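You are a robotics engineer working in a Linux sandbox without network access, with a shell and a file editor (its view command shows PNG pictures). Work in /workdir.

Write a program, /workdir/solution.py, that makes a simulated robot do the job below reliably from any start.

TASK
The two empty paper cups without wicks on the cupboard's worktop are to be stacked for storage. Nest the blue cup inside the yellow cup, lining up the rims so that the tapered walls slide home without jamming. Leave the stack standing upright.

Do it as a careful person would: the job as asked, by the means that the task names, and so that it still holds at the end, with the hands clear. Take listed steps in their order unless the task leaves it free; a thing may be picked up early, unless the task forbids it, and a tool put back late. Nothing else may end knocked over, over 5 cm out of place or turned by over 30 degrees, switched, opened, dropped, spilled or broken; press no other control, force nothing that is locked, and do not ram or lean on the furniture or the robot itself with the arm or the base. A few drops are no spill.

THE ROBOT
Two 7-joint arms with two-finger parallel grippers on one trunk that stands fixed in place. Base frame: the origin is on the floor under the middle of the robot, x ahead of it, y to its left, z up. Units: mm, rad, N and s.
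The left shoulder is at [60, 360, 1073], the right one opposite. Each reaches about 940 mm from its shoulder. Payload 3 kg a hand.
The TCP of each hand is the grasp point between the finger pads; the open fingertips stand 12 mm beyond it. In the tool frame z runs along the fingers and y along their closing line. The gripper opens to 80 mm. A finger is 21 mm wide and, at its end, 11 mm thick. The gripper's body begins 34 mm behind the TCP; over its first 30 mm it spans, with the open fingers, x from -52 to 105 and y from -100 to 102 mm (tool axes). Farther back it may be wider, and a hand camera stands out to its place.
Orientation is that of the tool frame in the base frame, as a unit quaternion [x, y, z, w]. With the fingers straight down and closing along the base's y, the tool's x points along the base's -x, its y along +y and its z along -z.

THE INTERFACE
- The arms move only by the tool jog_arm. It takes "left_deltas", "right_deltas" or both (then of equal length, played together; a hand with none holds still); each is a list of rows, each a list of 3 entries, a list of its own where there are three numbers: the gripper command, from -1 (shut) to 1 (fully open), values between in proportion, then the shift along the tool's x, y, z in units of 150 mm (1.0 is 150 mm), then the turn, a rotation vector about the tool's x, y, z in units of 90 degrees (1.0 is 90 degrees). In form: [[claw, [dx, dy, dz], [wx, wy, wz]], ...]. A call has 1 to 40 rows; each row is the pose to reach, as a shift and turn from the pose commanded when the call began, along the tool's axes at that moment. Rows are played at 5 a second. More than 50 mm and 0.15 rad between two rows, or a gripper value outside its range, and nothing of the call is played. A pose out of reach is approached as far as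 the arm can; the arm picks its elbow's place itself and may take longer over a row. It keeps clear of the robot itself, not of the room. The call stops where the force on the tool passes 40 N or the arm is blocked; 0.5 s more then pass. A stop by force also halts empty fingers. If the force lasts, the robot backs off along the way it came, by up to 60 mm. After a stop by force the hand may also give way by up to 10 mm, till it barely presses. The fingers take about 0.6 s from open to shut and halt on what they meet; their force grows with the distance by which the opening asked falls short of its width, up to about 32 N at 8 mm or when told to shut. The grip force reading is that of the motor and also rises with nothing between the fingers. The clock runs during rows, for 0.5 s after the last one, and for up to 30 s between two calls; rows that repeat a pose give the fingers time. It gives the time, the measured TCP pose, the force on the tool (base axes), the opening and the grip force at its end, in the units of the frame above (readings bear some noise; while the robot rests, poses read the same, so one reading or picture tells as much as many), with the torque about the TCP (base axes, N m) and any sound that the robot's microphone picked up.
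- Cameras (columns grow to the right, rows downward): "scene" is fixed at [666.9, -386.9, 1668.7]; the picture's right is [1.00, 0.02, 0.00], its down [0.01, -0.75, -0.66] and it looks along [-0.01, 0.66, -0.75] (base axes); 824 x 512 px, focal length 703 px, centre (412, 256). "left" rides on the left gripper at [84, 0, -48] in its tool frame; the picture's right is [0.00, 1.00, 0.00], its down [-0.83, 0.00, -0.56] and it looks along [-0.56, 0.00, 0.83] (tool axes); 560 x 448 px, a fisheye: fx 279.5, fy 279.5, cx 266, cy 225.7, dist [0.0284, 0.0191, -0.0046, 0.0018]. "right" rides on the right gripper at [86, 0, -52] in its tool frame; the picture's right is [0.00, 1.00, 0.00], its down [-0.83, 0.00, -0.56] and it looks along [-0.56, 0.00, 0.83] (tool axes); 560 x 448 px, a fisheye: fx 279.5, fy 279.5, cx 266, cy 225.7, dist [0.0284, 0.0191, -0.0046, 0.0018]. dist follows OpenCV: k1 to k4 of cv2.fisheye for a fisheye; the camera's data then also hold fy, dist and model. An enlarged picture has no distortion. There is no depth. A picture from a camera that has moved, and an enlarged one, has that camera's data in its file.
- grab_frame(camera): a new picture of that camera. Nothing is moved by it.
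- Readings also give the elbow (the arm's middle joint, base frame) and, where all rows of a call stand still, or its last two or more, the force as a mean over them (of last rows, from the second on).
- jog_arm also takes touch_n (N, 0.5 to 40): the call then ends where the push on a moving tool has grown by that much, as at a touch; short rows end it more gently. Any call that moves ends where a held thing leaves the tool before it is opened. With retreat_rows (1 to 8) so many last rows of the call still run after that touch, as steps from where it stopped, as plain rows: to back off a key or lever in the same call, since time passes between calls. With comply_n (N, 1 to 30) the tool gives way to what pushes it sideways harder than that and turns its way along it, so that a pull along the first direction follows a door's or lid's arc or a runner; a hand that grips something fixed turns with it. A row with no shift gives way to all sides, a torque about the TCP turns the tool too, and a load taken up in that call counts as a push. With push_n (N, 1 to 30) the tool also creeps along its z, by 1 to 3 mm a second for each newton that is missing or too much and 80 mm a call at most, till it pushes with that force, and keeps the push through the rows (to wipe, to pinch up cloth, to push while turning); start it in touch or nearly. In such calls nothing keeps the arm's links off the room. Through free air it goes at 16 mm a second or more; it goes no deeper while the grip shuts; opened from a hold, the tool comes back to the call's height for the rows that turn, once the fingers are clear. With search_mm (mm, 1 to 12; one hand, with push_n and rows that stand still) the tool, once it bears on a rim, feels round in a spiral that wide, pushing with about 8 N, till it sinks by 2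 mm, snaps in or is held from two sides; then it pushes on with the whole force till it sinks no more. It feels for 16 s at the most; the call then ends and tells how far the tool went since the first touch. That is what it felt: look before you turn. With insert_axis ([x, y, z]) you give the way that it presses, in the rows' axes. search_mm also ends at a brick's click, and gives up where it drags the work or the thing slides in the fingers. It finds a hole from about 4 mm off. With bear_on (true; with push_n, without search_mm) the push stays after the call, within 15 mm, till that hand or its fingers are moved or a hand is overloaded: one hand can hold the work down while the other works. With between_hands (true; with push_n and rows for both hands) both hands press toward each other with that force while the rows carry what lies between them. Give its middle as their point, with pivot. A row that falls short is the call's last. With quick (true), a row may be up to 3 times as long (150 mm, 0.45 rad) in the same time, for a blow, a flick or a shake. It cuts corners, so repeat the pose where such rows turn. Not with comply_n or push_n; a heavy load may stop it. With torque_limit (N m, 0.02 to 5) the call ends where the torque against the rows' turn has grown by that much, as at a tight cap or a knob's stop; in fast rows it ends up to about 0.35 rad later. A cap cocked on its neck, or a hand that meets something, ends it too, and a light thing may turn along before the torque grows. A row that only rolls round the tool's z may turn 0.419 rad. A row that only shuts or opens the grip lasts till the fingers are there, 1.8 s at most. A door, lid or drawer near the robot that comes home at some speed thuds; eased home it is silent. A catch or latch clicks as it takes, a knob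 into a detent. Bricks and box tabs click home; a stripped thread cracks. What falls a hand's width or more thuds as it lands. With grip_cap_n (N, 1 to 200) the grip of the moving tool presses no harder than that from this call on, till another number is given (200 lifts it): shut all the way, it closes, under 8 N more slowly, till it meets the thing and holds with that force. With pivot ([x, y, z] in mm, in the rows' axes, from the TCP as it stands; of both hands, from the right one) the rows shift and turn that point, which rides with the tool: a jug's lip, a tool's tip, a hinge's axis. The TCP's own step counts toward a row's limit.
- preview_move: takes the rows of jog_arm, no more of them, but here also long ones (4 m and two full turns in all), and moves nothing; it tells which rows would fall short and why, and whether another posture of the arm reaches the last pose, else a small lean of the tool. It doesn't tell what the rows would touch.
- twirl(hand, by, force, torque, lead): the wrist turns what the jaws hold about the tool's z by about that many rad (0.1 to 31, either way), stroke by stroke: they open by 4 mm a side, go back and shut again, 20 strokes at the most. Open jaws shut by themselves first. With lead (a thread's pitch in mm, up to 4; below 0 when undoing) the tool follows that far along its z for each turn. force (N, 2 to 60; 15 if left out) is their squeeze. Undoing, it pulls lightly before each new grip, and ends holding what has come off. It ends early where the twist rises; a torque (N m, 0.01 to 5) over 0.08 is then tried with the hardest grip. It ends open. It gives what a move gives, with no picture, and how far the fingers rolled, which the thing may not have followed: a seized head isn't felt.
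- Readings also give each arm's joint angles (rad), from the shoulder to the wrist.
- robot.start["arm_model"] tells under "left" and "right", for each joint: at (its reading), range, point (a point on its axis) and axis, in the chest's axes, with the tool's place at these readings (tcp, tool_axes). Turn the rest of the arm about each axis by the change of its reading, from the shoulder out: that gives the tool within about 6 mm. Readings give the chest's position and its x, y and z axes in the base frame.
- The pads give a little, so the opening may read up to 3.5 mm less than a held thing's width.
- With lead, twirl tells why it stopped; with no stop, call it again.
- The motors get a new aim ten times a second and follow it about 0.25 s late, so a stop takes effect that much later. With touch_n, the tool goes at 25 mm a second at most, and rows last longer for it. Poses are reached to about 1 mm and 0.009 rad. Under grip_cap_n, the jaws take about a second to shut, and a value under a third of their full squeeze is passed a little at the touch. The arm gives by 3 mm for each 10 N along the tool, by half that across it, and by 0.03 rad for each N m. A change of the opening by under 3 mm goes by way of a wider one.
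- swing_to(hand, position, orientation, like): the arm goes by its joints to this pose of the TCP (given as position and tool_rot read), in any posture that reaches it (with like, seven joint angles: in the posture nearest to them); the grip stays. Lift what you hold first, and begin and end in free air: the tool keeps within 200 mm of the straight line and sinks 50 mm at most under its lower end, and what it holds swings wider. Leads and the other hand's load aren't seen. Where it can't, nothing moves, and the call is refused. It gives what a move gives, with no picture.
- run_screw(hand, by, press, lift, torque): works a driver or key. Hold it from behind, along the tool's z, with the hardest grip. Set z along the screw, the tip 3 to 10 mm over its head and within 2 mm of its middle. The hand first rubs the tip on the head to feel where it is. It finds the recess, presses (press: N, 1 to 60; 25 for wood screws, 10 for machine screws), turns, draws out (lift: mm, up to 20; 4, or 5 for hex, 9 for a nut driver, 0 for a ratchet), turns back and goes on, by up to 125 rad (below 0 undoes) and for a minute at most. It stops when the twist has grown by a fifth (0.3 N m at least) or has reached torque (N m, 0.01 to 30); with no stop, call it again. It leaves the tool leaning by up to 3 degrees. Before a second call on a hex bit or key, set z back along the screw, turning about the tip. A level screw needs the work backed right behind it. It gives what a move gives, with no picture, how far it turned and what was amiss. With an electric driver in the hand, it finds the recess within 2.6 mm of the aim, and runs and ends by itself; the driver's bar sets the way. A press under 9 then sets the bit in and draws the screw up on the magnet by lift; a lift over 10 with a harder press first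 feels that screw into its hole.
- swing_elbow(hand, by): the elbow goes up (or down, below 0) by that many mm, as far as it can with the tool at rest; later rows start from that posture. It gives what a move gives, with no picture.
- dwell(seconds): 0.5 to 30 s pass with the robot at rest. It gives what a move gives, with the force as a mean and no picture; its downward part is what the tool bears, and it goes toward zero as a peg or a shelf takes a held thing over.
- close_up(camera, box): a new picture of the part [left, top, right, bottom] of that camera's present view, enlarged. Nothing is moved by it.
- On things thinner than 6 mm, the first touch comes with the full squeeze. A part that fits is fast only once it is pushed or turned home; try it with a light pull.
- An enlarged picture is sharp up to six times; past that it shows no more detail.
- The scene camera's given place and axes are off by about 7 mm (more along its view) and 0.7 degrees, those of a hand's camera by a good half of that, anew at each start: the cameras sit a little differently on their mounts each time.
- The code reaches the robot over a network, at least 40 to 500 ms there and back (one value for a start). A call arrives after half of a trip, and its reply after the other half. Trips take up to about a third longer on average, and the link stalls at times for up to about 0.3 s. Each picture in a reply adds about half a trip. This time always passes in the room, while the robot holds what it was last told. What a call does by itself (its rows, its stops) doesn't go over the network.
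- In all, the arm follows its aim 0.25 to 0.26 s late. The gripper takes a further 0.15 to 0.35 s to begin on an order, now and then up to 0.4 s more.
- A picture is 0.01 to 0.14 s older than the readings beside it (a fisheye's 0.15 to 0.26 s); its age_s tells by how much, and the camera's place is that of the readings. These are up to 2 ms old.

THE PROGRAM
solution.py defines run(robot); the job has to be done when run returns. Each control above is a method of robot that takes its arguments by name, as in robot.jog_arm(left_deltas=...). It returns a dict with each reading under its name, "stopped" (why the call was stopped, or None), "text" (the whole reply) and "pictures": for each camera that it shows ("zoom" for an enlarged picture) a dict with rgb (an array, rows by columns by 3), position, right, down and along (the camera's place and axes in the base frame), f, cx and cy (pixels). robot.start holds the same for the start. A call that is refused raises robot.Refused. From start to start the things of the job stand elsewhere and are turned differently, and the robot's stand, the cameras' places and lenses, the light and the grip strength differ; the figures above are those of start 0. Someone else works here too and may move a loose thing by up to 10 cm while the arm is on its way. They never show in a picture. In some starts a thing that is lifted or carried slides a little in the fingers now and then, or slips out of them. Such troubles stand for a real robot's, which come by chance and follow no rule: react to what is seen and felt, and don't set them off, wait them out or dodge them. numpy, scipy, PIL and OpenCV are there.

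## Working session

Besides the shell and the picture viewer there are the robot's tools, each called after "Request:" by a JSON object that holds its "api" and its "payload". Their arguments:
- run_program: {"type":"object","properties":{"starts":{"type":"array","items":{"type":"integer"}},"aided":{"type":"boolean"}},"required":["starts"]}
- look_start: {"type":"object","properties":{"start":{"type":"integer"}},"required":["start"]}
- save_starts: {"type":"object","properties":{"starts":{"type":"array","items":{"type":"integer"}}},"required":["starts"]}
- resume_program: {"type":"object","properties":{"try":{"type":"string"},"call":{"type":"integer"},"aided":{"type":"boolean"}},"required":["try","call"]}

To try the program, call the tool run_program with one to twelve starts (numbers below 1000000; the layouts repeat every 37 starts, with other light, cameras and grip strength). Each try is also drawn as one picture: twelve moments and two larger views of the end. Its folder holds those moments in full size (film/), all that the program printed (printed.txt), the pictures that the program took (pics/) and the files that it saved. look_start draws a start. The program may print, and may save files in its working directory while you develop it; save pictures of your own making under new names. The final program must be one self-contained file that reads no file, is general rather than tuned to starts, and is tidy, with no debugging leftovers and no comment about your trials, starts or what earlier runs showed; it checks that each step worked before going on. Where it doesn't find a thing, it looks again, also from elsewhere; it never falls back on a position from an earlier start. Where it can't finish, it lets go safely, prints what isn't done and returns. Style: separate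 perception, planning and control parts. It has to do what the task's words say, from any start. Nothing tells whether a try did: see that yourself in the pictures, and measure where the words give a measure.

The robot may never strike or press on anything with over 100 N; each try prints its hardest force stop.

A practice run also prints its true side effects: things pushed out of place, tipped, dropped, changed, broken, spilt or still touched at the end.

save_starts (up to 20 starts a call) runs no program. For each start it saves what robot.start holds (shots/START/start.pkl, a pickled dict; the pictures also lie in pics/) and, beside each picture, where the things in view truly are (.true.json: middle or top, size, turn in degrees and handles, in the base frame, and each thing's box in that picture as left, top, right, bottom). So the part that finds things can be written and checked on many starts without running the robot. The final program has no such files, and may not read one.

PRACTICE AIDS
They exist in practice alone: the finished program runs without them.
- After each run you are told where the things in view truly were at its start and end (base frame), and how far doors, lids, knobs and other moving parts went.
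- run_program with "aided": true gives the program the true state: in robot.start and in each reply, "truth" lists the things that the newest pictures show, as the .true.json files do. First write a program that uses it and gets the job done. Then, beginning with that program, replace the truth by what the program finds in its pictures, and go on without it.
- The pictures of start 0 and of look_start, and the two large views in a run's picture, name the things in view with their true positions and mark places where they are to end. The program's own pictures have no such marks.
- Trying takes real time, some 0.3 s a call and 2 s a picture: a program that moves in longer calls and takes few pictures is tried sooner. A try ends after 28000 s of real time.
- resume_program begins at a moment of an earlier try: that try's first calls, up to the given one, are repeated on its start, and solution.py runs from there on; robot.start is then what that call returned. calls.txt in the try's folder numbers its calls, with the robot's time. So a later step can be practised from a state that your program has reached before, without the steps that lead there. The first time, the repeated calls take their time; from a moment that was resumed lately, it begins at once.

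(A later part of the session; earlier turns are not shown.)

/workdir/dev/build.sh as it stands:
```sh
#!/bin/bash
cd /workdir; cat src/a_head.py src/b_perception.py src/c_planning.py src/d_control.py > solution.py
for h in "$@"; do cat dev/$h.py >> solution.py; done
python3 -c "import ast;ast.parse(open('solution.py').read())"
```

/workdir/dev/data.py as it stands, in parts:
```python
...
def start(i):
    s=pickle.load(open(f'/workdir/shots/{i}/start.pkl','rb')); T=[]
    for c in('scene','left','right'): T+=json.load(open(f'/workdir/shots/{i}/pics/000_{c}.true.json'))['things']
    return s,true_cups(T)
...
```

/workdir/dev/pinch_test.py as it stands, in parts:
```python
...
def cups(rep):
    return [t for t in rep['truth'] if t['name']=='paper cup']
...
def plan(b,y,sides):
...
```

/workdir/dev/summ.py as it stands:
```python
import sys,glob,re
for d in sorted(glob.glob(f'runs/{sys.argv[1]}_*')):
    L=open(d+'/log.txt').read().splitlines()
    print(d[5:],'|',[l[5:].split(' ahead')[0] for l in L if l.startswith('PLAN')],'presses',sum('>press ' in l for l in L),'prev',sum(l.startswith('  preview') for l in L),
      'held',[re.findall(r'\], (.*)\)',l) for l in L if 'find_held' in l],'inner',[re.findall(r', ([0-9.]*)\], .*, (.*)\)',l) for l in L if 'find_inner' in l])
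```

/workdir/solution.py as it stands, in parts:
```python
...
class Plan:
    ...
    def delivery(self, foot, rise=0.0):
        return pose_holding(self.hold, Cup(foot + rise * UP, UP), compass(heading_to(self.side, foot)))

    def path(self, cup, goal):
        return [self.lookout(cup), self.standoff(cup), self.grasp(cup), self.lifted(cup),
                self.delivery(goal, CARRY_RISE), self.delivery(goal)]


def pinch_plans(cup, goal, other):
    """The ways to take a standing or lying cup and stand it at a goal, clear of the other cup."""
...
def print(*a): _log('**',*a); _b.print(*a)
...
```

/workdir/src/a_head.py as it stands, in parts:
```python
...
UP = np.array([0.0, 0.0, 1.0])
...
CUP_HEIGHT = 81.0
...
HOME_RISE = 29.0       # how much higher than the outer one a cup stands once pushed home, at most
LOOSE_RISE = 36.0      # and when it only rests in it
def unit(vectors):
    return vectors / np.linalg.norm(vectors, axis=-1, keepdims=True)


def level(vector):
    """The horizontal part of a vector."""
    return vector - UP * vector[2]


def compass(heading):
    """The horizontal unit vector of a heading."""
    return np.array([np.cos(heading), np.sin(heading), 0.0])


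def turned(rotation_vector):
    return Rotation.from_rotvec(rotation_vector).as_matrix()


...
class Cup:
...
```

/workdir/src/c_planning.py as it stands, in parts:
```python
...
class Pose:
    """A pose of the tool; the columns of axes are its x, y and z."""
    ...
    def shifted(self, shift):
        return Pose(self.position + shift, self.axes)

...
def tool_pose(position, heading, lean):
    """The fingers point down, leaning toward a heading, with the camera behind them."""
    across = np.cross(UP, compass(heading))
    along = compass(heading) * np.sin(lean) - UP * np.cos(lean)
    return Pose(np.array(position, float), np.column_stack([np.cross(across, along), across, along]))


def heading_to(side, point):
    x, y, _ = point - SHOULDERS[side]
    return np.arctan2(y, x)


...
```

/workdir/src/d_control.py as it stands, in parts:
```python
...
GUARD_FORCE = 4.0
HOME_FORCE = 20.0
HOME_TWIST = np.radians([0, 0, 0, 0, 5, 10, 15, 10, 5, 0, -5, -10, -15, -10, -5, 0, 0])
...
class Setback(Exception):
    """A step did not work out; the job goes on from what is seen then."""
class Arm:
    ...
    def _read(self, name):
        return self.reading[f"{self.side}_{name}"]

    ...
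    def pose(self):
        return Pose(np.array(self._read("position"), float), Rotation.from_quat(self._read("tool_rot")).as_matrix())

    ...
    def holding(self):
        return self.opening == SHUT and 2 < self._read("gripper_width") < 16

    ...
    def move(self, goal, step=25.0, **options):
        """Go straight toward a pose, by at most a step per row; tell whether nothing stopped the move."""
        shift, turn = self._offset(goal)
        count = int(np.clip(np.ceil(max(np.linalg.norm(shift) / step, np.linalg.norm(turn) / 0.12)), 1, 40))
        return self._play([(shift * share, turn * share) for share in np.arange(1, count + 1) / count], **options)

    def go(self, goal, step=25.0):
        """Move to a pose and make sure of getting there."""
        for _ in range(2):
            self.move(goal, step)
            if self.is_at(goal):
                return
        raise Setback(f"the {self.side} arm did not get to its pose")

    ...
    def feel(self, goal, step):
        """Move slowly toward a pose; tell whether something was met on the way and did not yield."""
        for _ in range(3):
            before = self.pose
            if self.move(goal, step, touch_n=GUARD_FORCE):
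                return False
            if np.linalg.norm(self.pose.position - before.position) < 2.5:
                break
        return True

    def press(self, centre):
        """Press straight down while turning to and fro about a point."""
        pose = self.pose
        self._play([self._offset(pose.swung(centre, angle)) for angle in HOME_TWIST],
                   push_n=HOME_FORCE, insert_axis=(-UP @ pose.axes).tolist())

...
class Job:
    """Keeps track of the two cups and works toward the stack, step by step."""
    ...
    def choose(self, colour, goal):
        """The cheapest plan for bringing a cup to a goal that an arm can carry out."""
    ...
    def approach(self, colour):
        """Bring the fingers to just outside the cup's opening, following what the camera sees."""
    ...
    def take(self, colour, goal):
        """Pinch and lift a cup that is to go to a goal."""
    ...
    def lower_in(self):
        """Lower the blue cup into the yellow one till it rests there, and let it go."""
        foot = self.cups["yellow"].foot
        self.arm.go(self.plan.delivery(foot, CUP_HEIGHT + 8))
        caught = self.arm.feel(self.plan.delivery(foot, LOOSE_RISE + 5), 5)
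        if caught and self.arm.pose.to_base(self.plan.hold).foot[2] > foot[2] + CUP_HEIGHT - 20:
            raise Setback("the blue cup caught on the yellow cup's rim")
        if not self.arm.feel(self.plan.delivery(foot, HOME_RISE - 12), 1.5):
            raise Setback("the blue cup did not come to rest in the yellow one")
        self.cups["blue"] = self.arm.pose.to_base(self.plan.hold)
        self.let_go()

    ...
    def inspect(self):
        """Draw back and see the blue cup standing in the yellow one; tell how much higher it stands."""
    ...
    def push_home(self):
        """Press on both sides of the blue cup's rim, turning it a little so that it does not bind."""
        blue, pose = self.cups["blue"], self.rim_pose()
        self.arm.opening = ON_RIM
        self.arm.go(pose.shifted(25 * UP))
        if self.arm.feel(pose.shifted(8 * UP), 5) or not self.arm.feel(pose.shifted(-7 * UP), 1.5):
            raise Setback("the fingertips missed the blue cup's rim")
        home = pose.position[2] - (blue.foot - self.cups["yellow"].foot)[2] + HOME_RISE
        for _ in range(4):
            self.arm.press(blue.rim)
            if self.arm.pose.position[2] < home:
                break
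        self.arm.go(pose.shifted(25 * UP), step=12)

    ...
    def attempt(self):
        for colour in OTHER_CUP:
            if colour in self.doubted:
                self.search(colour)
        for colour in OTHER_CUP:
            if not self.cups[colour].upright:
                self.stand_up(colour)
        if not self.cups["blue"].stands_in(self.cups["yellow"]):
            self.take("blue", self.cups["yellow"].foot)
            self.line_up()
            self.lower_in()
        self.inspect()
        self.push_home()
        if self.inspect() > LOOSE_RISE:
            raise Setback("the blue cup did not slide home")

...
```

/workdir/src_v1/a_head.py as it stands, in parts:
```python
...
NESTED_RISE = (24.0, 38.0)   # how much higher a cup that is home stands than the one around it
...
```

```bash
cd /workdir && python3 dev/summ.py 021 | cut -c1-330; sed -n '/lower_in/,$p' runs/021_start45/log.txt | cut -c1-150; echo; sed -n '/where it was/,/Setback: the blue cup is not seen/p' runs/021_start51/log.txt | cut -c1-170
```

```text
021_start39 | ['left lean 35 wall -1.0'] presses 1 prev 0 held [['1.5, 0.97'], ['0.4, 0.97']] inner [[('982.6', '0.79')], [('979.5', '0.84')]]
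021_start40 | ['right lean 15 wall 1.0', 'right lean 20 wall 1.0'] presses 4 prev 0 held [['0.7, 0.96'], ['0.1, 0.95']] inner [[('983.6', '0.82')], [('981.5', '0.8')]]
021_start41 | ['left lean 30 wall 1.0', 'left lean 40 wall 1.0'] presses 4 prev 0 held [['4.0, 0.98'], ['0.3, 0.98']] inner [[('984.5', '0.78')], [('981.7', '0.81')]]
021_start43 | ['left lean 15 wall 1.0'] presses 1 prev 0 held [['0.9, 0.84'], ['2.0, 0.86']] inner [[('981.1', '0.84')], [('976.6', '0.83')]]
021_start45 | ['right lean 30 wall -1.0', 'left lean 40 wall 1.0'] presses 4 prev 0 held [['1.0, 0.98'], ['0.4, 0.99']] inner [[('983.4', '0.82')], [('981.2', '0.8')]]
021_start48 | ['right lean 25 wall -1.0', 'right lean 25 wall 1.0'] presses 4 prev 0 held [['0.9, 0.93'], ['0.1, 0.96']] inner [[('984.3', '0.81')], [('982.9', '0.81')]]
021_start51 | ['right lean 40 wall -1.0', 'left lean 45 wall -1.0', 'right lean 15 wall 1.0'] presses 1 prev 0 held [[], ['0.9, 0.95'], ['0.2, 0.96']] inner [[('980.7', '0.8')], [('977.6', '0.85')]]
021_start53 | ['right lean 15 wall 1.0', 'right lean 15 wall 1.0'] presses 4 prev 0 held [['0.6, 0.88'], ['0.3, 0.92']] inner [[('984.0', '0.81')], [('982.3', '0.83')]]
57.1 lower_in>go l [744.9, -132.5, 1073.6] F [-0.8, -0.1, -0.5] w 6.9 16.8  
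59.8 lower_in>feel l [742.6, -134.1, 1025.8] F [-0.2, 0.4, 0.1] w 6.9 17.0  
62.0 lower_in>feel l [744.1, -133.7, 1018.6] F [0.8, 0.8, 1.0] w 6.9 16.7 stopped in row 8 (left hand): the force on the tool changed by as much as wa
63.5 lower_in>feel l [744.0, -133.8, 1018.4] F [-0.4, 0.3, 2.0] w 6.9 16.7 stopped in row 4 (left hand): the force on the tool changed by as much as w
64.8 lower_in>let_go>grip l [744.2, -134.6, 1018.1] F [1.0, 0.2, 0.2] w 25.7 0.1  
67.4 lower_in>let_go l [742.7, -133.8, 1062.6] F [0.9, -0.1, -0.5] w 25.7 0.1  
69.0 inspect>go l [652.4, -103.1, 1080.4] F [1.6, -0.4, 0.0] w 25.7 0.0  
  pic 8 [([725.0, -159.0, 984.0], 0, -53.0), ([725.0, -159.0, 950.0], 0, -83.0)]
    find_cup yellow ([722.6, -159.5, 950.0], 0.0, 0.96)
    find_inner_cup blue ([723.7, -159.6, 983.4], 0.0, 0.82)
73.0 push_home>go l [724.7, -160.5, 1065.2] F [-0.2, -0.3, 0.1] w 60.9 0.2  
74.5 push_home>feel l [724.4, -161.4, 1046.8] F [-0.6, 0.3, -0.5] w 60.9 0.1  
77.0 push_home>feel l [726.7, -160.4, 1039.9] F [-0.4, 0.1, 0.3] w 60.9 0.0 stopped in row 9 (left hand): the force on the tool changed by as much as 
78.5 push_home>feel l [725.7, -160.5, 1039.7] F [0.2, -0.2, 1.1] w 60.9 0.1 stopped in row 4 (left hand): the force on the tool changed by as much as 
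82.6 push_home>press l [726.6, -161.4, 1036.7] F [-0.2, 1.2, 20.3] w 60.9 0.1  
86.7 push_home>press l [726.3, -161.6, 1036.9] F [0.3, -0.1, 20.2] w 60.9 0.3  
90.7 push_home>press l [727.1, -161.2, 1037.1] F [-0.2, 0.7, 19.7] w 60.9 0.6  
94.8 push_home>press l [726.8, -161.1, 1037.1] F [0.1, 0.4, 19.5] w 60.9 0.3  
96.1 push_home>go l [725.0, -160.8, 1047.8] F [0.2, 0.6, -0.9] w 60.9 0.1  
97.2 push_home>go l [725.1, -160.7, 1065.3] F [0.8, -0.1, 0.1] w 60.9 0.0  
98.9 inspect>go l [644.5, -102.3, 1080.6] F [0.6, -0.2, -0.1] w 60.9 0.1  
  pic 9 [([726.0, -160.0, 982.0], 0, -53.0), ([726.0, -160.0, 950.0], 0, -82.0)]
    find_cup yellow ([723.5, -160.1, 950.0], 0.0, 0.96)
    find_inner_cup blue ([724.9, -160.4, 981.2], 0.0, 0.8)
** Done: the blue cup is nested in the yellow one, and the stack stands upright.

** Setback: the blue cup is not where it was seen.
17.7 _run_code>withdraw r [795.3, 12.5, 1049.7] F [1.0, 0.2, 0.4] w 44.1 0.0  
18.8 _run_code>withdraw r [795.3, 12.5, 1080.5] F [0.0, -0.5, -0.7] w 44.1 0.1  
20.1 withdraw>grip r [795.3, 12.5, 1080.4] F [-0.7, 0.3, 0.7] w 79.9 0.0  
26.7 choose>employ>park>travel>go r [362.8, -401.3, 1129.8] F [-0.3, -0.6, 0.2] w 79.9 0.1  
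28.0 choose>employ>park>travel>go r [361.2, -399.1, 1260.2] F [-0.1, -0.3, 0.2] w 79.9 0.0  
PLAN left lean 45 wall -1.0 ahead [ 0.95 -0.3   0.  ] cost 24.7
29.7 take>approach>travel>go l [359.0, 399.9, 1105.4] F [0.1, 0.2, 0.8] w 79.9 0.1  
32.8 take>approach>travel>go l [783.4, 99.1, 1056.9] F [-0.4, -1.4, 0.3] w 79.9 0.0  
  pic 3 [([871.0, 106.0, 950.0], 0, 11.0), ([745.0, -200.0, 950.0], 0, 58.0)]
    find_cup blue ([869.6, 106.0, 950.1], 0.0, 0.95)
    find_cup yellow None
37.1 take>approach>go l [859.8, 75.7, 1018.3] F [-0.5, 0.2, 0.3] w 43.8 0.0  
  pic 4 [([871.0, 106.0, 950.0], 0, 11.0), ([745.0, -200.0, 950.0], 0, 58.0)]
    find_cup blue ([869.6, 106.2, 950.2], 0.0, 0.94)
41.2 take>straddle>feel l [860.1, 75.6, 984.9] F [0.3, -0.7, 0.5] w 43.8 0.0  
  pic 5 [([871.0, 106.0, 950.0], 0, 11.0), ([745.0, -200.0, 950.0], 0, 58.0)]
    find_cup blue ([869.7, 106.2, 949.9], 0.0, 0.97)
47.4 take>grip l [860.2, 75.8, 985.3] F [0.4, 0.0, 0.6] w 7.4 5.3  
51.1 take>go l [860.5, 74.8, 1090.1] F [1.0, -0.6, 0.3] w 6.0 30.4  
53.8 line_up>sight_yellow>go l [739.9, -106.6, 1091.5] F [0.3, 0.1, -0.1] w 6.3 0.1  
  pic 6 [([767.0, -88.0, 950.0], 0, -5.0), ([745.0, -201.0, 950.0], 0, 57.0)]
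    find_held_cup blue None
** Setback: the blue cup is not seen in the fingers.
```

```bash
cd /workdir && sed -n '/not seen in the fingers/,/PLAN/p' runs/021_start51/log.txt | cut -c1-150; python3 - <<'EOF'
p='src/d_control.py'; s=open(p).read()
s=s.replace('HOME_FORCE = 20.0','HOME_FORCE = 27.0').replace('''        for _ in range(4):
            self.arm.press''','''        for _ in range(3):
            self.arm.press''')
s=s.replace('''2 < self._read("gripper_width") < 16''','''2 < self._read("gripper_width") < 16 and self._read("gripper_force") > 2''')
open(p,'w').write(s)
EOF
dev/build.sh hooks; grep -h " w [3-9]\.[0-9] " runs/01[5-9]*/log.txt runs/02*/log.txt | sed 's/.* w \([0-9.]*\) \([0-9.]*\).*/\2/' | sort -n | head -12 | tr '\n' ' '
```

```text
** Setback: the blue cup is not seen in the fingers.
57.5 withdraw>grip l [739.5, -107.1, 1091.4] F [-0.2, -1.3, 0.4] w 79.9 0.0  
  pic 7 [([767.0, -88.0, 950.0], 0, -5.0), ([745.0, -201.0, 950.0], 0, 57.0)]
    find_cup blue ([765.6, -87.1, 950.3], 0.0, 0.84)
66.1 choose>employ>park>travel>go l [359.9, 398.5, 1138.8] F [-0.6, 0.6, 0.4] w 79.9 0.1  
67.4 choose>employ>park>travel>go l [360.4, 400.4, 1260.5] F [0.2, 0.0, -0.7] w 79.9 0.0  
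PLAN right lean 15 wall 1.0 ahead [0.93 0.36 0.  ] cost 0.0
0.1 4.4 4.8 5.1 5.1 5.3 5.4 5.5 5.6 5.7 5.8 5.8 
```

Request:
{"api": "run_program", "payload": {"starts": [40,41,45,48,53], "aided": true}}

```text
start 40: the program ran to its end; ended at 71 s after 50 calls; force stops 0; side effects: none; picture: runs/022_start40/film.png
truly, at the start (base frame, mm): paper cup middle [740.0, -5.0, 950.0], turned 5.0 degrees; spare cup top [668.0, -149.0, 915.0], turned 50.0 degrees; index card middle [591.0, 180.0, 911.0], turned -91.0 degrees; index card middle [591.0, 350.0, 911.0], turned -93.0 degrees; paper cup middle [668.0, -149.0, 950.0], turned 50.0 degrees; ink pad middle [850.0, 280.0, 917.0], turned -90.0 degrees
truly, at the end (base frame, mm): paper cup middle [668.0, -149.0, 975.0], turned -25.0 degrees; spare cup top [668.0, -149.0, 915.0], turned 43.0 degrees; paper cup middle [668.0, -149.0, 950.0], turned 43.0 degrees; box lid middle [881.0, -160.0, 982.0], turned -89.0 degrees; gift box middle [881.0, -160.0, 946.0], turned -89.0 degrees; box lid middle [881.0, 40.0, 982.0], turned -86.0 degrees; gift box middle [881.0, 40.0, 946.0], turned -86.0 degrees; index card middle [591.0, 180.0, 911.0], turned -91.0 degrees; index card middle [591.0, 350.0, 911.0], turned -93.0 degrees
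truly, parts that move: dial turns from 0 (shut) to 355 (open) degrees: 0 at the start, 0 to 0 on the way, 0 at the end
Setback: the blue cup is not where it was seen.
Done: the blue cup is nested in the yellow one, and the stack stands upright.

start 41: the program ran to its end; ended at 87 s after 48 calls; force stops 0; side effects: none; picture: runs/022_start41/film.png
truly, at the start (base frame, mm): paper cup middle [871.0, 167.0, 950.0], turned 51.0 degrees; spare cup top [589.0, -171.0, 915.0], turned 36.0 degrees; paper cup middle [589.0, -171.0, 950.0], turned 36.0 degrees; index card middle [697.0, 180.0, 911.0], turned -91.0 degrees; index card middle [697.0, 350.0, 911.0], turned -93.0 degrees
truly, at the end (base frame, mm): paper cup middle [590.0, -172.0, 983.0], turned 5.0 degrees; spare cup top [590.0, -172.0, 915.0], turned 36.0 degrees; paper cup middle [590.0, -172.0, 950.0], turned 36.0 degrees; index card middle [697.0, 180.0, 911.0], turned -91.0 degrees
truly, parts that move: dial turns from 0 (shut) to 355 (open) degrees: 0 at the start, 0 to 0 on the way, 0 at the end
Done: the blue cup is nested in the yellow one, and the stack stands upright.

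start 45: the program ran to its end; ended at 70 s after 49 calls; force stops 0; side effects: none; picture: runs/022_start45/film.png
truly, at the start (base frame, mm): paper cup middle [789.0, 60.0, 950.0], turned -16.0 degrees; spare cup top [725.0, -158.0, 915.0], turned -83.0 degrees; paper cup middle [725.0, -158.0, 950.0], turned -83.0 degrees; index card middle [752.0, 230.0, 911.0], turned -91.0 degrees; index card middle [752.0, 400.0, 911.0], turned -92.0 degrees; ink pad middle [850.0, 330.0, 917.0], turned -90.0 degrees
truly, at the end (base frame, mm): paper cup middle [727.0, -157.0, 978.0], turned -13.0 degrees; spare cup top [727.0, -157.0, 915.0], turned -81.0 degrees; paper cup middle [727.0, -157.0, 950.0], turned -81.0 degrees; box lid middle [1042.0, -110.0, 982.0], turned -89.0 degrees; gift box middle [1042.0, -110.0, 946.0], turned -89.0 degrees
truly, parts that move: dial turns from 0 (shut) to 355 (open) degrees: 0 at the start, 0 to 0 on the way, 0 at the end
Done: the blue cup is nested in the yellow one, and the stack stands upright.

start 48: the program ran to its end; ended at 92 s after 63 calls; force stops 0; side effects: none; picture: runs/022_start48/film.png
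truly, at the start (base frame, mm): paper cup middle [813.0, -153.0, 950.0], turned 124.0 degrees; spare cup top [805.0, -38.0, 915.0], turned -17.0 degrees; index card middle [660.0, 122.0, 911.0], turned -91.0 degrees; index card middle [660.0, 292.0, 911.0], turned -93.0 degrees; box lid middle [950.0, -218.0, 982.0], turned -89.0 degrees; paper cup middle [805.0, -38.0, 950.0], turned -17.0 degrees; gift box middle [950.0, -218.0, 946.0], turned -89.0 degrees
truly, at the end (base frame, mm): paper cup middle [804.0, -38.0, 978.0], turned 142.0 degrees; spare cup top [804.0, -38.0, 915.0], turned -16.0 degrees; paper cup middle [804.0, -38.0, 950.0], turned -16.0 degrees; box lid middle [950.0, -18.0, 982.0], turned -86.0 degrees; index card middle [660.0, 122.0, 911.0], turned -91.0 degrees; gift box middle [950.0, -18.0, 946.0], turned -86.0 degrees; box lid middle [950.0, -218.0, 982.0], turned -89.0 degrees; gift box middle [950.0, -218.0, 946.0], turned -89.0 degrees; ink pad middle [850.0, 280.0, 917.0], turned -90.0 degrees; index card middle [660.0, 292.0, 911.0], turned -93.0 degrees
truly, parts that move: dial turns from 0 (shut) to 355 (open) degrees: 0 at the start, 0 to 0 on the way, 0 at the end
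Setback: the blue cup is not where it was seen.
Done: the blue cup is nested in the yellow one, and the stack stands upright.

start 53: the program ran to its end; ended at 75 s after 51 calls; force stops 0; side effects: none; picture: runs/022_start53/film.png
truly, at the start (base frame, mm): paper cup middle [589.0, -373.0, 950.0], turned 123.0 degrees; spare cup top [410.0, -571.0, 915.0], turned 126.0 degrees; paper cup middle [410.0, -571.0, 950.0], turned 126.0 degrees; box lid middle [680.0, -664.0, 982.0], turned -134.0 degrees; gift box middle [680.0, -664.0, 946.0], turned -134.0 degrees
truly, at the end (base frame, mm): paper cup middle [410.0, -572.0, 982.0], turned 93.0 degrees; spare cup top [410.0, -572.0, 915.0], turned 123.0 degrees; paper cup middle [410.0, -572.0, 950.0], turned 123.0 degrees; box lid middle [680.0, -664.0, 982.0], turned -134.0 degrees; gift box middle [680.0, -664.0, 946.0], turned -134.0 degrees
truly, parts that move: dial turns from 0 (shut) to 355 (open) degrees: 0 at the start, 0 to 0 on the way, 0 at the end
Done: the blue cup is nested in the yellow one, and the stack stands upright.
```

```bash
cd /workdir && for s in 41 53 48; do sed -n '/inspect/,$p' runs/022_start$s/log.txt | grep -v find_cup | cut -c1-190; echo; done
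```

```text
55.6 inspect>go l [536.8, -118.9, 1078.8] F [0.0, -0.2, -0.5] w 26.1 0.1  
  pic 6 [([589.0, -171.0, 985.0], 0, 4.0), ([589.0, -171.0, 950.0], 0, 37.0)]
    find_inner_cup blue ([588.9, -171.4, 985.0], 0.0, 0.78)
60.9 push_home>go l [593.5, -176.7, 1064.6] F [-1.2, 0.1, 0.2] w 61.3 0.0  
62.7 push_home>feel l [594.6, -176.3, 1048.3] F [-0.5, 0.4, 0.3] w 61.3 0.0  
65.5 push_home>feel l [593.3, -175.9, 1039.2] F [0.8, 0.9, 1.2] w 61.3 0.6 stopped in row 10 (left hand): the force on the tool changed by as much as was asked; the  
67.2 push_home>feel l [593.3, -175.9, 1038.8] F [0.3, -0.2, -0.1] w 61.3 0.1 stopped in row 4 (left hand): the force on the tool changed by as much as was asked; the c 
71.6 push_home>press l [594.1, -176.4, 1035.6] F [-0.3, -0.6, 29.3] w 61.3 0.5  
75.9 push_home>press l [594.2, -177.4, 1036.0] F [0.6, -0.5, 27.7] w 61.3 0.5  
80.2 push_home>press l [593.9, -176.7, 1036.2] F [0.1, -1.0, 28.5] w 61.3 0.3  
81.7 push_home>go l [593.6, -175.5, 1045.8] F [0.1, 0.7, -1.0] w 61.3 0.1  
83.0 push_home>go l [594.6, -176.7, 1064.6] F [-0.1, 0.0, 0.5] w 61.3 0.0  
85.2 inspect>go l [536.8, -118.4, 1079.8] F [0.5, -0.3, -0.2] w 61.3 0.0  
  pic 7 [([590.0, -172.0, 983.0], 0, 5.0), ([590.0, -172.0, 950.0], 0, 36.0)]
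    find_inner_cup blue ([589.8, -171.7, 982.6], 0.0, 0.74)
** Done: the blue cup is nested in the yellow one, and the stack stands upright.

48.5 inspect>go r [345.4, -532.9, 1078.5] F [-0.4, 0.4, -0.5] w 26.0 0.1  
  pic 7 [([409.0, -571.0, 985.0], 0, 93.0), ([409.0, -571.0, 950.0], 0, 126.0)]
    find_inner_cup blue ([407.6, -570.5, 984.4], 0.0, 0.82)
52.5 push_home>go r [412.9, -574.8, 1063.8] F [0.2, -0.1, 0.2] w 61.3 0.1  
54.0 push_home>feel r [413.6, -573.9, 1046.3] F [0.2, 0.4, -0.2] w 61.3 0.1  
56.3 push_home>feel r [413.9, -574.7, 1039.2] F [-0.4, 0.0, 0.6] w 61.3 0.2 stopped in row 8 (right hand): the force on the tool changed by as much as was asked; the  
57.7 push_home>feel r [414.1, -574.0, 1038.7] F [-0.5, 0.1, 0.0] w 61.3 0.0 stopped in row 4 (right hand): the force on the tool changed by as much as was asked; the  
61.7 push_home>press r [415.5, -574.8, 1034.7] F [0.4, 0.3, 28.4] w 61.3 0.0  
65.8 push_home>press r [415.4, -574.8, 1035.2] F [-0.2, 0.9, 27.0] w 61.3 0.0  
69.8 push_home>press r [415.5, -575.4, 1035.5] F [0.3, -0.4, 27.3] w 61.3 0.1  
71.1 push_home>go r [411.7, -572.2, 1051.0] F [0.2, 0.6, 0.3] w 61.3 0.1  
72.1 push_home>go r [413.7, -574.2, 1063.9] F [-1.1, 0.2, -0.4] w 61.3 0.0  
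73.7 inspect>go r [345.5, -533.2, 1079.8] F [0.7, 0.4, -0.2] w 61.3 0.0  
  pic 8 [([410.0, -572.0, 982.0], 0, 93.0), ([410.0, -572.0, 950.0], 0, 123.0)]
    find_inner_cup blue ([408.7, -570.7, 982.1], 0.0, 0.83)
** Done: the blue cup is nested in the yellow one, and the stack stands upright.

71.2 inspect>go r [725.1, -73.4, 1074.6] F [0.0, 0.0, 0.1] w 25.9 0.0  
  pic 10 [([804.0, -39.0, 979.0], 0, 141.0), ([804.0, -39.0, 950.0], 0, -16.0)]
    find_inner_cup blue ([801.9, -40.2, 978.8], 0.0, 0.8)
75.5 push_home>go r [807.4, -38.4, 1058.9] F [-0.8, 0.3, 0.9] w 60.7 0.1  
77.0 push_home>feel r [807.7, -38.3, 1042.3] F [-0.3, 0.6, -0.5] w 60.7 0.0  
79.7 push_home>feel r [807.3, -37.9, 1033.9] F [0.7, 0.8, 1.5] w 60.7 0.0 stopped in row 9 (right hand): the force on the tool changed by as much as was asked; the  
81.2 push_home>feel r [807.2, -38.4, 1033.4] F [-0.2, 0.8, 0.0] w 60.8 0.1 stopped in row 4 (right hand): the force on the tool changed by as much as was asked; the  
85.4 push_home>press r [807.3, -37.2, 1032.1] F [0.3, 2.2, 25.6] w 60.8 0.0  
86.8 push_home>go r [807.1, -39.2, 1037.8] F [1.0, 0.0, -1.0] w 60.7 0.1  
87.9 push_home>go r [808.0, -36.5, 1060.1] F [0.0, 0.4, 0.3] w 60.7 0.0  
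90.5 inspect>go r [729.5, -71.0, 1073.3] F [-0.3, -0.8, 0.5] w 60.7 0.0  
  pic 11 [([804.0, -38.0, 978.0], 0, 142.0), ([804.0, -38.0, 950.0], 0, -16.0)]
    find_inner_cup blue ([802.1, -39.4, 977.8], 0.0, 0.83)
** Done: the blue cup is nested in the yellow one, and the stack stands upright.
```

```bash
cd /workdir && python3 - <<'EOF'
p='src/a_head.py'; s=open(p).read()
i=s.index('HOME_RISE'); j=s.index('\n\n',i)
s=s[:i]+'NESTED_RISE = (22.0, 36.0)   # how much higher a cup that is home stands than the one around it'+s[j:]
open(p,'w').write(s)
p='src/d_control.py'; s=open(p).read()
s=s.replace('HOME_FORCE = 27.0','HOME_FORCE = 25.0')
s=s.replace('''        foot = self.cups["yellow"].foot
        self.arm.go(self.plan.delivery(foot, CUP_HEIGHT + 8))
        caught = self.arm.feel(self.plan.delivery(foot, LOOSE_RISE + 5), 5)''','''        foot = self.cups["yellow"].foot
        lowest, highest = NESTED_RISE
        self.arm.go(self.plan.delivery(foot, CUP_HEIGHT + 8))
        caught = self.arm.feel(self.plan.delivery(foot, highest + 5), 5)''')
s=s.replace('HOME_RISE - 12','lowest - 5')
s=s.replace('''        home = pose.position[2] - (blue.foot - self.cups["yellow"].foot)[2] + HOME_RISE
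        for _ in range(3):
            self.arm.press(blue.rim)
            if self.arm.pose.position[2] < home:
                break
''','''        for _ in range(3):
            height = self.arm.pose.position[2]
            self.arm.press(blue.rim)
            if self.arm.pose.position[2] > height - 1:
                break
''')
s=s.replace('''"""Press on both sides of the blue cup's rim, turning it a little so that it does not bind."""''','''"""Press on both sides of the blue cup's rim, turning it to and fro, till it sinks no more."""''')
s=s.replace('self.inspect() > LOOSE_RISE','self.inspect() > max(NESTED_RISE)')
open(p,'w').write(s)
EOF
dev/build.sh
cat > dev/t_lie.py <<'EOF'
import sys,glob,json,time; sys.path.insert(0,'.')
from solution import *
import re
L={}
for f in glob.glob('runs/0[12]*_start*/log.txt'):
    n=int(f.split('start')[1].split('/')[0])%37
    t=open(f).read()
    b=re.findall(r'find_cup blue \(\[([-0-9., ]*)\]',t); y=re.findall(r'find_cup yellow \(\[([-0-9., ]*)\]',t)
    if b and y: L[n]=[np.array(eval(b[0])),np.array(eval(y[-1]))]
if __name__=='__main__':
  for n,(b,y) in sorted(L.items()):
    yel=Cup(level(y)+910*UP,UP); out=[]
    for h in range(0,360,30):
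        ax=unit(compass(np.radians(h))+0.12*UP); mid=level(b*0.7+y*0.3 if np.linalg.norm(b-y)>200 else b)+UP*942
        c=Cup(mid-ax*40.5,ax); P=pinch_plans(c,level(b)+910*UP,yel)
        out.append('--' if not P else f'{min(p.cost for p in P):2.0f}')
    print(n,b[:2].round(),y[:2].round(),*out)
EOF
time python3 dev/t_lie.py
```

```text
0 [610.  48.] [728.  64.] -- -- 59  9  9  9  9  9  9  9 30 --
1 [749. 161.] [ 632. -200.] -- 74  9  9  9  9  9  9  9 16 23 --
2 [872.  85.] [ 706. -125.] -- -- -- 17 15 15 15 15 62 64 -- --
3 [741.  -6.] [ 667. -149.] -- -- 29  9  9  9  9 30 11 44 39 --
4 [874. 167.] [ 589. -173.] -- -- 64 11 11 11 11 11 13 107 -- --
5 [735. 125.] [627. -72.] -- 64  9  9  9  9  9 39 16 61 34 104
6 [756. 120.] [771.  27.] -- -- 31  9  9  9  9 61 -- -- -- --
7 [799. 212.] [772.  34.] -- -- 62  9  9  9  9  9  9 47 -- --
8 [791.  55.] [ 727. -157.] -- -- 65  9  9  9  9 24 17 28 62 --
9 [757. 297.] [649. -13.] -- 71 11  9  9  9  9  9  9  9 62 --
10 [ 561. -406.] [ 435. -357.] 15  9  9  9 59 57 -- 39  9  9  9  9
11 [ 814. -154.] [802. -38.] -- -- -- -- -- 59  9  9  9  9 74 --
13 [571. 112.] [664. -82.] 36  9  9  9  9  9  9  9  9 58 16 --
14 [814.  52.] [ 744. -201.] -- -- 89  9  9  9  9  9 15 15 74 --
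16 [ 592. -373.] [ 408. -570.] 11  9  9  9  9  9  9  9  9  9  9  9
real	3m37.838s
user	3m37.640s
sys	0m0.120s
```

```bash
cd /workdir && cat > dev/topple.py <<'EOF'

_att=Job.attempt
_DIR={629:180,725:120,652:240,631:200,668:90,665:130,709:170,730:100,433:270,410:0}
def _att2(s):
    if not hasattr(s,'_t'):
        yx=[t['top'][0] for t in s.robot.start['truth'] if t['name']=='spare cup'][0]
        d=compass(np.radians(_DIR.get(int(yx),180)))
        s.plan=s.choose('blue',s.cups['yellow'].foot); s.approach('blue'); s._t=1
        a=s.arm; b=s.cups['blue']
        lean=np.arcsin(np.clip(np.linalg.norm(level(a.pose.axes[:,2])),0,1))
        p=tool_pose(b.rim+4*UP,heading_to(a.side,b.rim),lean)
        a.opening=0.1; a.go(p.shifted(40*UP)); s.robot.dwell(seconds=1); a.move(p.shifted(-55*d+40*UP)); a.move(p.shifted(-55*d)); a.move(p.shifted(25*d),10); a.move(a.pose.shifted(60*UP))
        s.robot.dwell(seconds=3)
        r=s.robot.grab_frame(camera=a.side); print([(t['centre'],t['tilt']) for t in r['truth'] if t['name']=='paper cup'])
        s.doubted.add('blue'); raise Setback('toppled on purpose')
    _att(s)
Job.attempt=_att2
EOF
dev/build.sh hooks topple
```

```text
(no output)
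```

Request:
{"api": "run_program", "payload": {"starts": [42,45,46,50], "aided": true}}

```text
start 42: the program ran to its end; ended at 101 s after 77 calls; force stops 0; side effects: none; picture: runs/023_start42/film.png
truly, at the start (base frame, mm): paper cup middle [738.0, 124.0, 950.0], turned -36.0 degrees; spare cup top [629.0, -74.0, 915.0], turned 23.0 degrees; paper cup middle [629.0, -74.0, 950.0], turned 23.0 degrees; index card middle [710.0, 339.0, 911.0], turned -91.0 degrees
truly, at the end (base frame, mm): paper cup middle [631.0, -76.0, 980.0], turned -59.0 degrees; spare cup top [631.0, -76.0, 915.0], turned 27.0 degrees; paper cup middle [631.0, -76.0, 950.0], turned 27.0 degrees; index card middle [710.0, 339.0, 911.0], turned -91.0 degrees; box lid middle [1000.0, -1.0, 982.0], turned -89.0 degrees
truly, parts that move: dial turns from 0 (shut) to 355 (open) degrees: 0 at the start, 0 to 0 on the way, 0 at the end
Setback: the blue cup is not where it was seen.
[([622.0, 55.0, 950.0], 0), ([629.0, -74.0, 950.0], 0)]
Setback: toppled on purpose.
Done: the blue cup is nested in the yellow one, and the stack stands upright.

start 45: the program ran to its end; ended at 104 s after 69 calls; force stops 0; side effects: none; picture: runs/023_start45/film.png
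truly, at the start (base frame, mm): paper cup middle [789.0, 60.0, 950.0], turned -16.0 degrees; spare cup top [725.0, -158.0, 915.0], turned -83.0 degrees; paper cup middle [725.0, -158.0, 950.0], turned -83.0 degrees; index card middle [752.0, 230.0, 911.0], turned -91.0 degrees; index card middle [752.0, 400.0, 911.0], turned -92.0 degrees; ink pad middle [850.0, 330.0, 917.0], turned -90.0 degrees
truly, at the end (base frame, mm): paper cup middle [727.0, -159.0, 978.0], turned -39.0 degrees; spare cup top [727.0, -159.0, 915.0], turned -84.0 degrees; paper cup middle [727.0, -159.0, 950.0], turned -84.0 degrees; box lid middle [1042.0, -110.0, 982.0], turned -89.0 degrees; gift box middle [1042.0, -110.0, 946.0], turned -89.0 degrees
truly, parts that move: dial turns from 0 (shut) to 355 (open) degrees: 0 at the start, 0 to 0 on the way, 0 at the end
[([753.0, 123.0, 950.0], 0), ([725.0, -158.0, 950.0], 0)]
Setback: toppled on purpose.
Done: the blue cup is nested in the yellow one, and the stack stands upright.

start 46: the program ran to its end; ended at 125 s after 70 calls; force stops 0; side effects: none; picture: runs/023_start46/film.png
truly, at the start (base frame, mm): paper cup middle [756.0, 298.0, 950.0], turned 51.0 degrees; spare cup top [652.0, -12.0, 915.0], turned -3.0 degrees; index card middle [660.0, 279.0, 911.0], turned -91.0 degrees; index card middle [660.0, 449.0, 911.0], turned -93.0 degrees; paper cup middle [652.0, -12.0, 950.0], turned -3.0 degrees; seedless watermelon candle middle [690.0, 580.0, 947.0], turned 180.0 degrees
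truly, at the end (base frame, mm): paper cup middle [654.0, -13.0, 982.0], turned 51.0 degrees; spare cup top [654.0, -13.0, 915.0], turned -2.0 degrees; paper cup middle [654.0, -13.0, 950.0], turned -2.0 degrees; index card middle [660.0, 279.0, 911.0], turned -91.0 degrees; box lid middle [950.0, -61.0, 982.0], turned -89.0 degrees; box lid middle [950.0, 139.0, 982.0], turned -86.0 degrees; ink pad middle [850.0, 280.0, 917.0], turned -90.0 degrees; gift box middle [950.0, -61.0, 946.0], turned -89.0 degrees; gift box middle [950.0, 139.0, 946.0], turned -86.0 degrees
truly, parts that move: dial turns from 0 (shut) to 355 (open) degrees: 0 at the start, 0 to 0 on the way, 0 at the end
Setback: the blue cup is not where it was seen.
[([745.0, 166.0, 950.0], 0), ([652.0, -12.0, 950.0], 0)]
Setback: toppled on purpose.
Done: the blue cup is nested in the yellow one, and the stack stands upright.

start 50: the program ran to its end; ended at 284 s after 231 calls; force stops 0; side effects: spare cup tipped; picture: runs/023_start50/film.png
truly, at the start (base frame, mm): paper cup middle [571.0, 113.0, 950.0], turned 103.0 degrees; spare cup top [665.0, -81.0, 915.0], turned -110.0 degrees; index card middle [660.0, 314.0, 911.0], turned -93.0 degrees; index card middle [660.0, 144.0, 911.0], turned -91.0 degrees; paper cup middle [665.0, -81.0, 950.0], turned -110.0 degrees; ink pad middle [850.0, 330.0, 917.0], turned -90.0 degrees; rubber stamp middle [850.0, 450.0, 942.0], turned -90.0 degrees; seedless watermelon candle middle [690.0, 630.0, 947.0], turned 180.0 degrees
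truly, at the end (base frame, mm): paper cup middle [301.0, 356.0, 32.0], turned 71.0 degrees; spare cup top [665.0, -81.0, 915.0], turned -110.0 degrees
[([301.0, 356.0, 32.0], 84), ([665.0, -81.0, 950.0], 0)]
Setback: toppled on purpose.
Setback: the blue cup was not found.
Setback: the blue cup was not found.
Setback: the blue cup was not found.
Setback: the blue cup was not found.
Not done: the blue cup could not be nested home in the yellow one.
```

View /workdir/runs/023_start50/film.png

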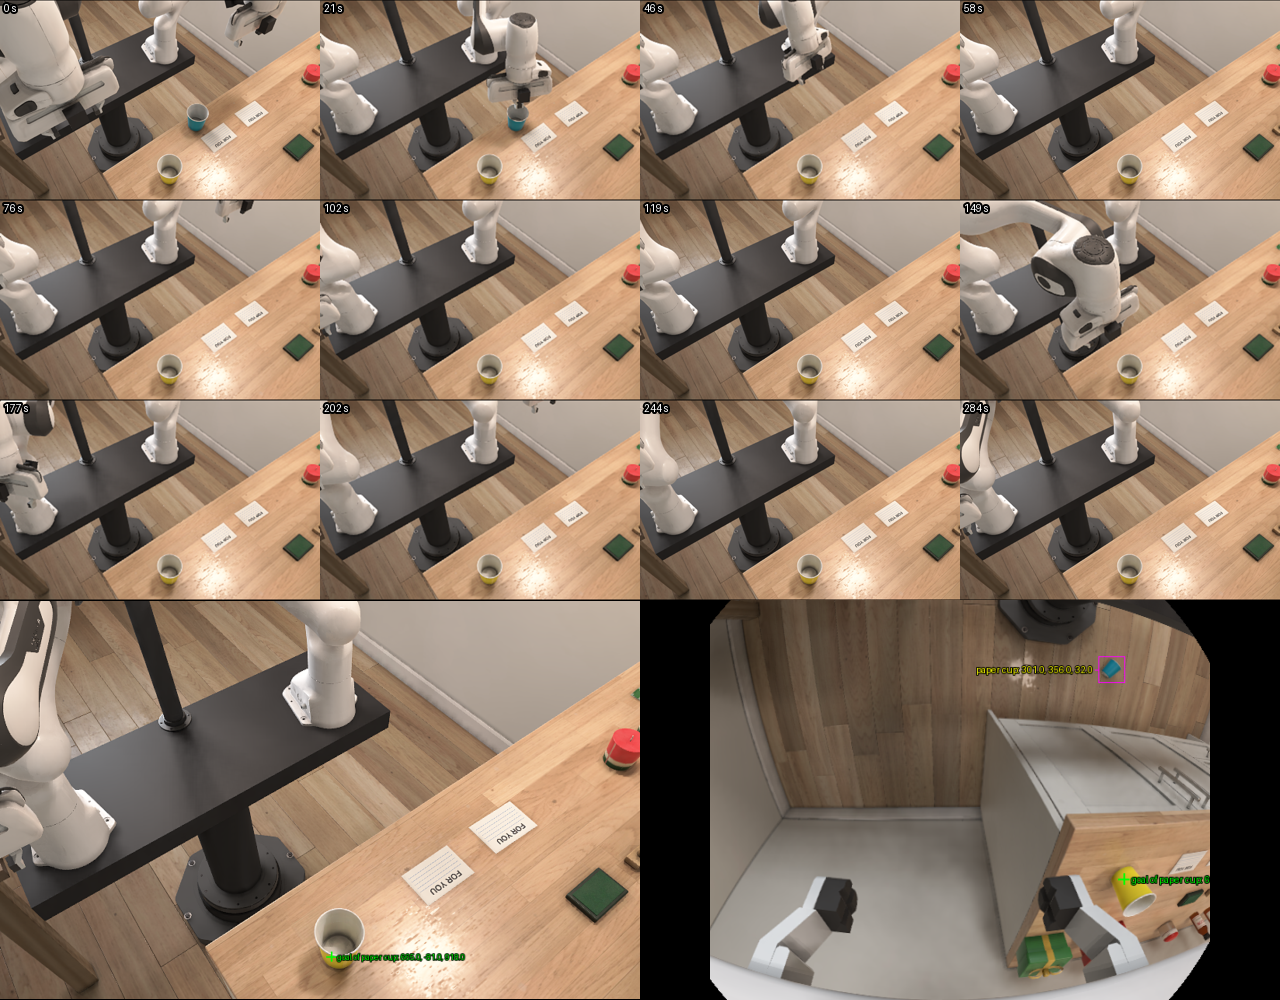

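```bash
cd /workdir && sed -n '/toppled on purpose/,/was not found/p' runs/023_start50/log.txt | cut -c1-150 | grep -v "find_"; grep "pic " runs/023_start50/log.txt | tail -3
```

```text
** Setback: toppled on purpose.
33.0 withdraw>grip l [553.8, 133.0, 1057.4] F [0.4, 0.3, 0.4] w 79.9 0.1  
  pic 4 [([301.0, 356.0, 32.0], 84, 71.0), ([665.0, -81.0, 950.0], 0, -110.0)]
39.4 search>search_views>views_from>travel>go l [438.3, 187.9, 1055.4] F [0.5, -1.0, -0.6] w 79.9 0.0  
  pic 5 [([301.0, 356.0, 32.0], 84, 71.0), ([665.0, -81.0, 950.0], 0, -110.0)]
46.2 search>search_views>views_from>travel>go l [424.0, 110.8, 1057.5] F [-0.2, -0.3, 0.8] w 79.9 0.1  
  pic 6 [([301.0, 356.0, 32.0], 84, 71.0), ([665.0, -81.0, 950.0], 0, -110.0)]
51.4 search>search_views>views_from>travel>go l [486.7, 245.0, 1057.8] F [0.0, -0.1, -0.9] w 79.9 0.0  
  pic 7 [([301.0, 356.0, 32.0], 84, 71.0), ([665.0, -81.0, 950.0], 0, -110.0)]
56.0 search>search_views>park>travel>go l [358.1, 399.4, 1106.9] F [0.1, 0.0, -0.5] w 79.9 0.0  
57.5 search>search_views>park>travel>go l [360.5, 399.5, 1260.9] F [0.7, -0.2, -0.5] w 79.9 0.2  
  pic 8 [([301.0, 356.0, 32.0], 84, 71.0)]
60.0 search>search_views>views_from>travel>go l [361.2, 400.2, 1179.0] F [0.9, -0.1, 1.1] w 79.9 0.0  
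62.1 search>search_views>views_from>travel>go l [397.6, 118.5, 1131.1] F [-0.3, 0.1, -1.3] w 79.9 0.0  
  pic 9 [([301.0, 356.0, 32.0], 84, 71.0), ([665.0, -81.0, 950.0], 0, -110.0)]
65.8 search>search_views>views_from>travel>go l [600.5, 119.8, 1129.8] F [-0.7, -0.9, 0.0] w 79.9 0.0  
  pic 10 [([301.0, 356.0, 32.0], 84, 71.0), ([665.0, -81.0, 950.0], 0, -110.0)]
70.3 search>search_views>views_from>travel>go l [558.4, 400.4, 1130.3] F [0.2, 0.0, -1.1] w 79.9 0.1  
  pic 11 [([301.0, 356.0, 32.0], 84, 71.0)]
74.0 search>search_views>views_from>travel>go l [380.0, 451.3, 1130.8] F [0.2, -0.5, -0.3] w 79.9 0.1  
  pic 12 [([301.0, 356.0, 32.0], 84, 71.0)]
77.8 search>search_views>employ>park>travel>go l [360.6, 398.9, 1181.4] F [-0.2, -0.5, 0.4] w 79.9 0.1  
78.9 search>search_views>employ>park>travel>go l [358.4, 402.3, 1259.1] F [0.4, 0.3, -0.7] w 79.9 0.0  
80.2 search>search_views>views_from>travel>go r [362.0, -397.9, 1177.8] F [-1.2, -0.8, -0.1] w 80.0 0.0  
83.1 search>search_views>views_from>travel>go r [397.7, -122.1, 1130.6] F [0.3, 0.0, 0.1] w 80.0 0.0  
  pic 13 [([301.0, 356.0, 32.0], 84, 71.0), ([665.0, -81.0, 950.0], 0, -110.0)]
88.2 search>search_views>views_from>travel>go r [598.9, -117.2, 1130.9] F [0.3, -0.9, -0.4] w 80.0 0.1  
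  pic 14 [([301.0, 356.0, 32.0], 84, 71.0), ([665.0, -81.0, 950.0], 0, -110.0)]
93.3 search>search_views>views_from>travel>go r [561.2, -402.2, 1128.5] F [0.2, 0.4, 0.3] w 80.0 0.0  
  pic 15 [([301.0, 356.0, 32.0], 84, 71.0), ([665.0, -81.0, 950.0], 0, -110.0)]
98.2 search>search_views>views_from>travel>go r [378.6, -452.2, 1128.7] F [-0.3, -0.2, -0.1] w 80.0 0.1  
  pic 16 [([301.0, 356.0, 32.0], 84, 71.0)]
** Setback: the blue cup was not found.
  pic 53 [([301.0, 356.0, 32.0], 84, 71.0), ([665.0, -81.0, 950.0], 0, -110.0)]
  pic 54 [([301.0, 356.0, 32.0], 84, 71.0), ([665.0, -81.0, 950.0], 0, -110.0)]
  pic 55 [([301.0, 356.0, 32.0], 84, 71.0)]
```

```bash
cd /workdir && cat > dev/topple.py <<'EOF'

_att=Job.attempt
_DIR={629:180,725:120,652:240,631:200,668:90,665:130,709:170,730:100,433:270,410:0}
def _att2(s):
    if not hasattr(s,'_t'):
        yx=[t['top'][0] for t in s.robot.start['truth'] if t['name']=='spare cup'][0]
        d=compass(np.radians(_DIR.get(int(yx),180)))
        s.take('blue',s.cups['yellow'].foot); s._t=1
        a=s.arm; p=a.pose; R=turned(np.cross(UP,d)*np.radians(55))
        q=p.position-45*UP-(40*compass(heading_to(a.side,p.position)) if p.position[0]>770 else 0)
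        a.move(Pose(q,R@p.axes)); a.opening=70; a.move(a.pose); a.move(a.pose.shifted(-50*a.pose.axes[:,2])); a.move(p)
        s.robot.dwell(seconds=3)
        r=s.robot.grab_frame(camera=a.side); print([(t['centre'],t['tilt']) for t in r['truth'] if t['name']=='paper cup'])
        s.doubted.add('blue'); raise Setback('toppled on purpose')
    _att(s)
Job.attempt=_att2
EOF
dev/build.sh hooks topple
```

```text
(no output)
```

Request:
{"api": "run_program", "payload": {"starts": [42,45,46], "aided": true}}

```text
start 42: the program ran to its end; ended at 166 s after 89 calls; force stops 0; side effects: spare cup tipped; spare cup broken; picture: runs/024_start42/film.png
truly, at the start (base frame, mm): paper cup middle [738.0, 124.0, 950.0], turned -36.0 degrees; spare cup top [629.0, -74.0, 915.0], turned 23.0 degrees; paper cup middle [629.0, -74.0, 950.0], turned 23.0 degrees; index card middle [710.0, 339.0, 911.0], turned -91.0 degrees
truly, at the end (base frame, mm): paper cup middle [769.0, 157.0, 950.0], turned 83.0 degrees; spare cup top [629.0, -74.0, 915.0], turned 23.0 degrees; index card middle [710.0, 339.0, 911.0], turned -91.0 degrees; ink pad middle [900.0, 330.0, 917.0], turned -90.0 degrees; index card middle [710.0, 509.0, 911.0], turned -93.0 degrees; rubber stamp middle [900.0, 450.0, 942.0], turned -90.0 degrees; box lid middle [1000.0, 199.0, 982.0], turned -86.0 degrees; gift box middle [1000.0, 199.0, 946.0], turned -86.0 degrees; paper cup middle [629.0, -74.0, 950.0], turned 23.0 degrees; seedless watermelon candle middle [740.0, 630.0, 947.0], turned 180.0 degrees; box lid middle [1000.0, -1.0, 982.0], turned -89.0 degrees; dial middle [1080.0, 350.0, 958.0], turned to 0.0 degrees (shut 0.0, open 355.0); gift box middle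 [1000.0, -1.0, 946.0], turned -89.0 degrees; kitchen timer middle [1080.0, 350.0, 927.0], turned -90.0 degrees
truly, parts that move: dial turns from 0 (shut) to 355 (open) degrees: 0 at the start, 0 to 0 on the way, 0 at the end; right craft cupboard cupboard door turns from 0 (shut) to 94 (open) degrees: 0 at the start, 0 to 0 on the way, 0 at the end
Setback: the blue cup is not where it was seen.
[([722.0, 77.0, 942.0], 84), ([629.0, -74.0, 950.0], 0)]
Setback: toppled on purpose.
Setback: the cup slipped out of the fingers.
Setback: the cup slipped out of the fingers.
Setback: the blue cup is not where it was seen.
Setback: no grasp of the blue cup is within reach.
Setback: no grasp of the blue cup is within reach.
Setback: no grasp of the blue cup is within reach.
Setback: no grasp of the blue cup is within reach.
Not done: the blue cup could not be nested home in the yellow one.

start 45: the program ran to its end; ended at 120 s after 81 calls; force stops 0; side effects: none; picture: runs/024_start45/film.png
truly, at the start (base frame, mm): paper cup middle [789.0, 60.0, 950.0], turned -16.0 degrees; spare cup top [725.0, -158.0, 915.0], turned -83.0 degrees; paper cup middle [725.0, -158.0, 950.0], turned -83.0 degrees; index card middle [752.0, 230.0, 911.0], turned -91.0 degrees; index card middle [752.0, 400.0, 911.0], turned -92.0 degrees; ink pad middle [850.0, 330.0, 917.0], turned -90.0 degrees
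truly, at the end (base frame, mm): paper cup middle [727.0, -156.0, 978.0], turned -10.0 degrees; spare cup top [727.0, -156.0, 915.0], turned -78.0 degrees; paper cup middle [727.0, -156.0, 950.0], turned -78.0 degrees; box lid middle [1042.0, -110.0, 982.0], turned -89.0 degrees; gift box middle [1042.0, -110.0, 946.0], turned -89.0 degrees
truly, parts that move: dial turns from 0 (shut) to 355 (open) degrees: 0 at the start, 0 to 0 on the way, 0 at the end
Setback: the blue cup is not where it was seen.
[([806.0, 23.0, 950.0], 0), ([725.0, -158.0, 950.0], 0)]
Setback: toppled on purpose.
Done: the blue cup is nested in the yellow one, and the stack stands upright.

start 46: the program ran to its end; ended at 413 s after 238 calls; force stops 0; side effects: spare cup tipped; picture: runs/024_start46/film.png
truly, at the start (base frame, mm): paper cup middle [756.0, 298.0, 950.0], turned 51.0 degrees; spare cup top [652.0, -12.0, 915.0], turned -3.0 degrees; index card middle [660.0, 279.0, 911.0], turned -91.0 degrees; index card middle [660.0, 449.0, 911.0], turned -93.0 degrees; paper cup middle [652.0, -12.0, 950.0], turned -3.0 degrees; seedless watermelon candle middle [690.0, 580.0, 947.0], turned 180.0 degrees
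truly, at the end (base frame, mm): paper cup middle [779.0, 335.0, 959.0], turned 49.0 degrees; spare cup top [652.0, -12.0, 915.0], turned -3.0 degrees
truly, parts that move: dial turns from 0 (shut) to 355 (open) degrees: 0 at the start, 0 to 0 on the way, 0 at the end
[([779.0, 335.0, 959.0], 38)]
Setback: toppled on purpose.
Setback: the blue cup was not found.
Setback: the blue cup was not found.
Setback: the blue cup was not found.
Setback: the blue cup was not found.
Not done: the blue cup could not be nested home in the yellow one.
```

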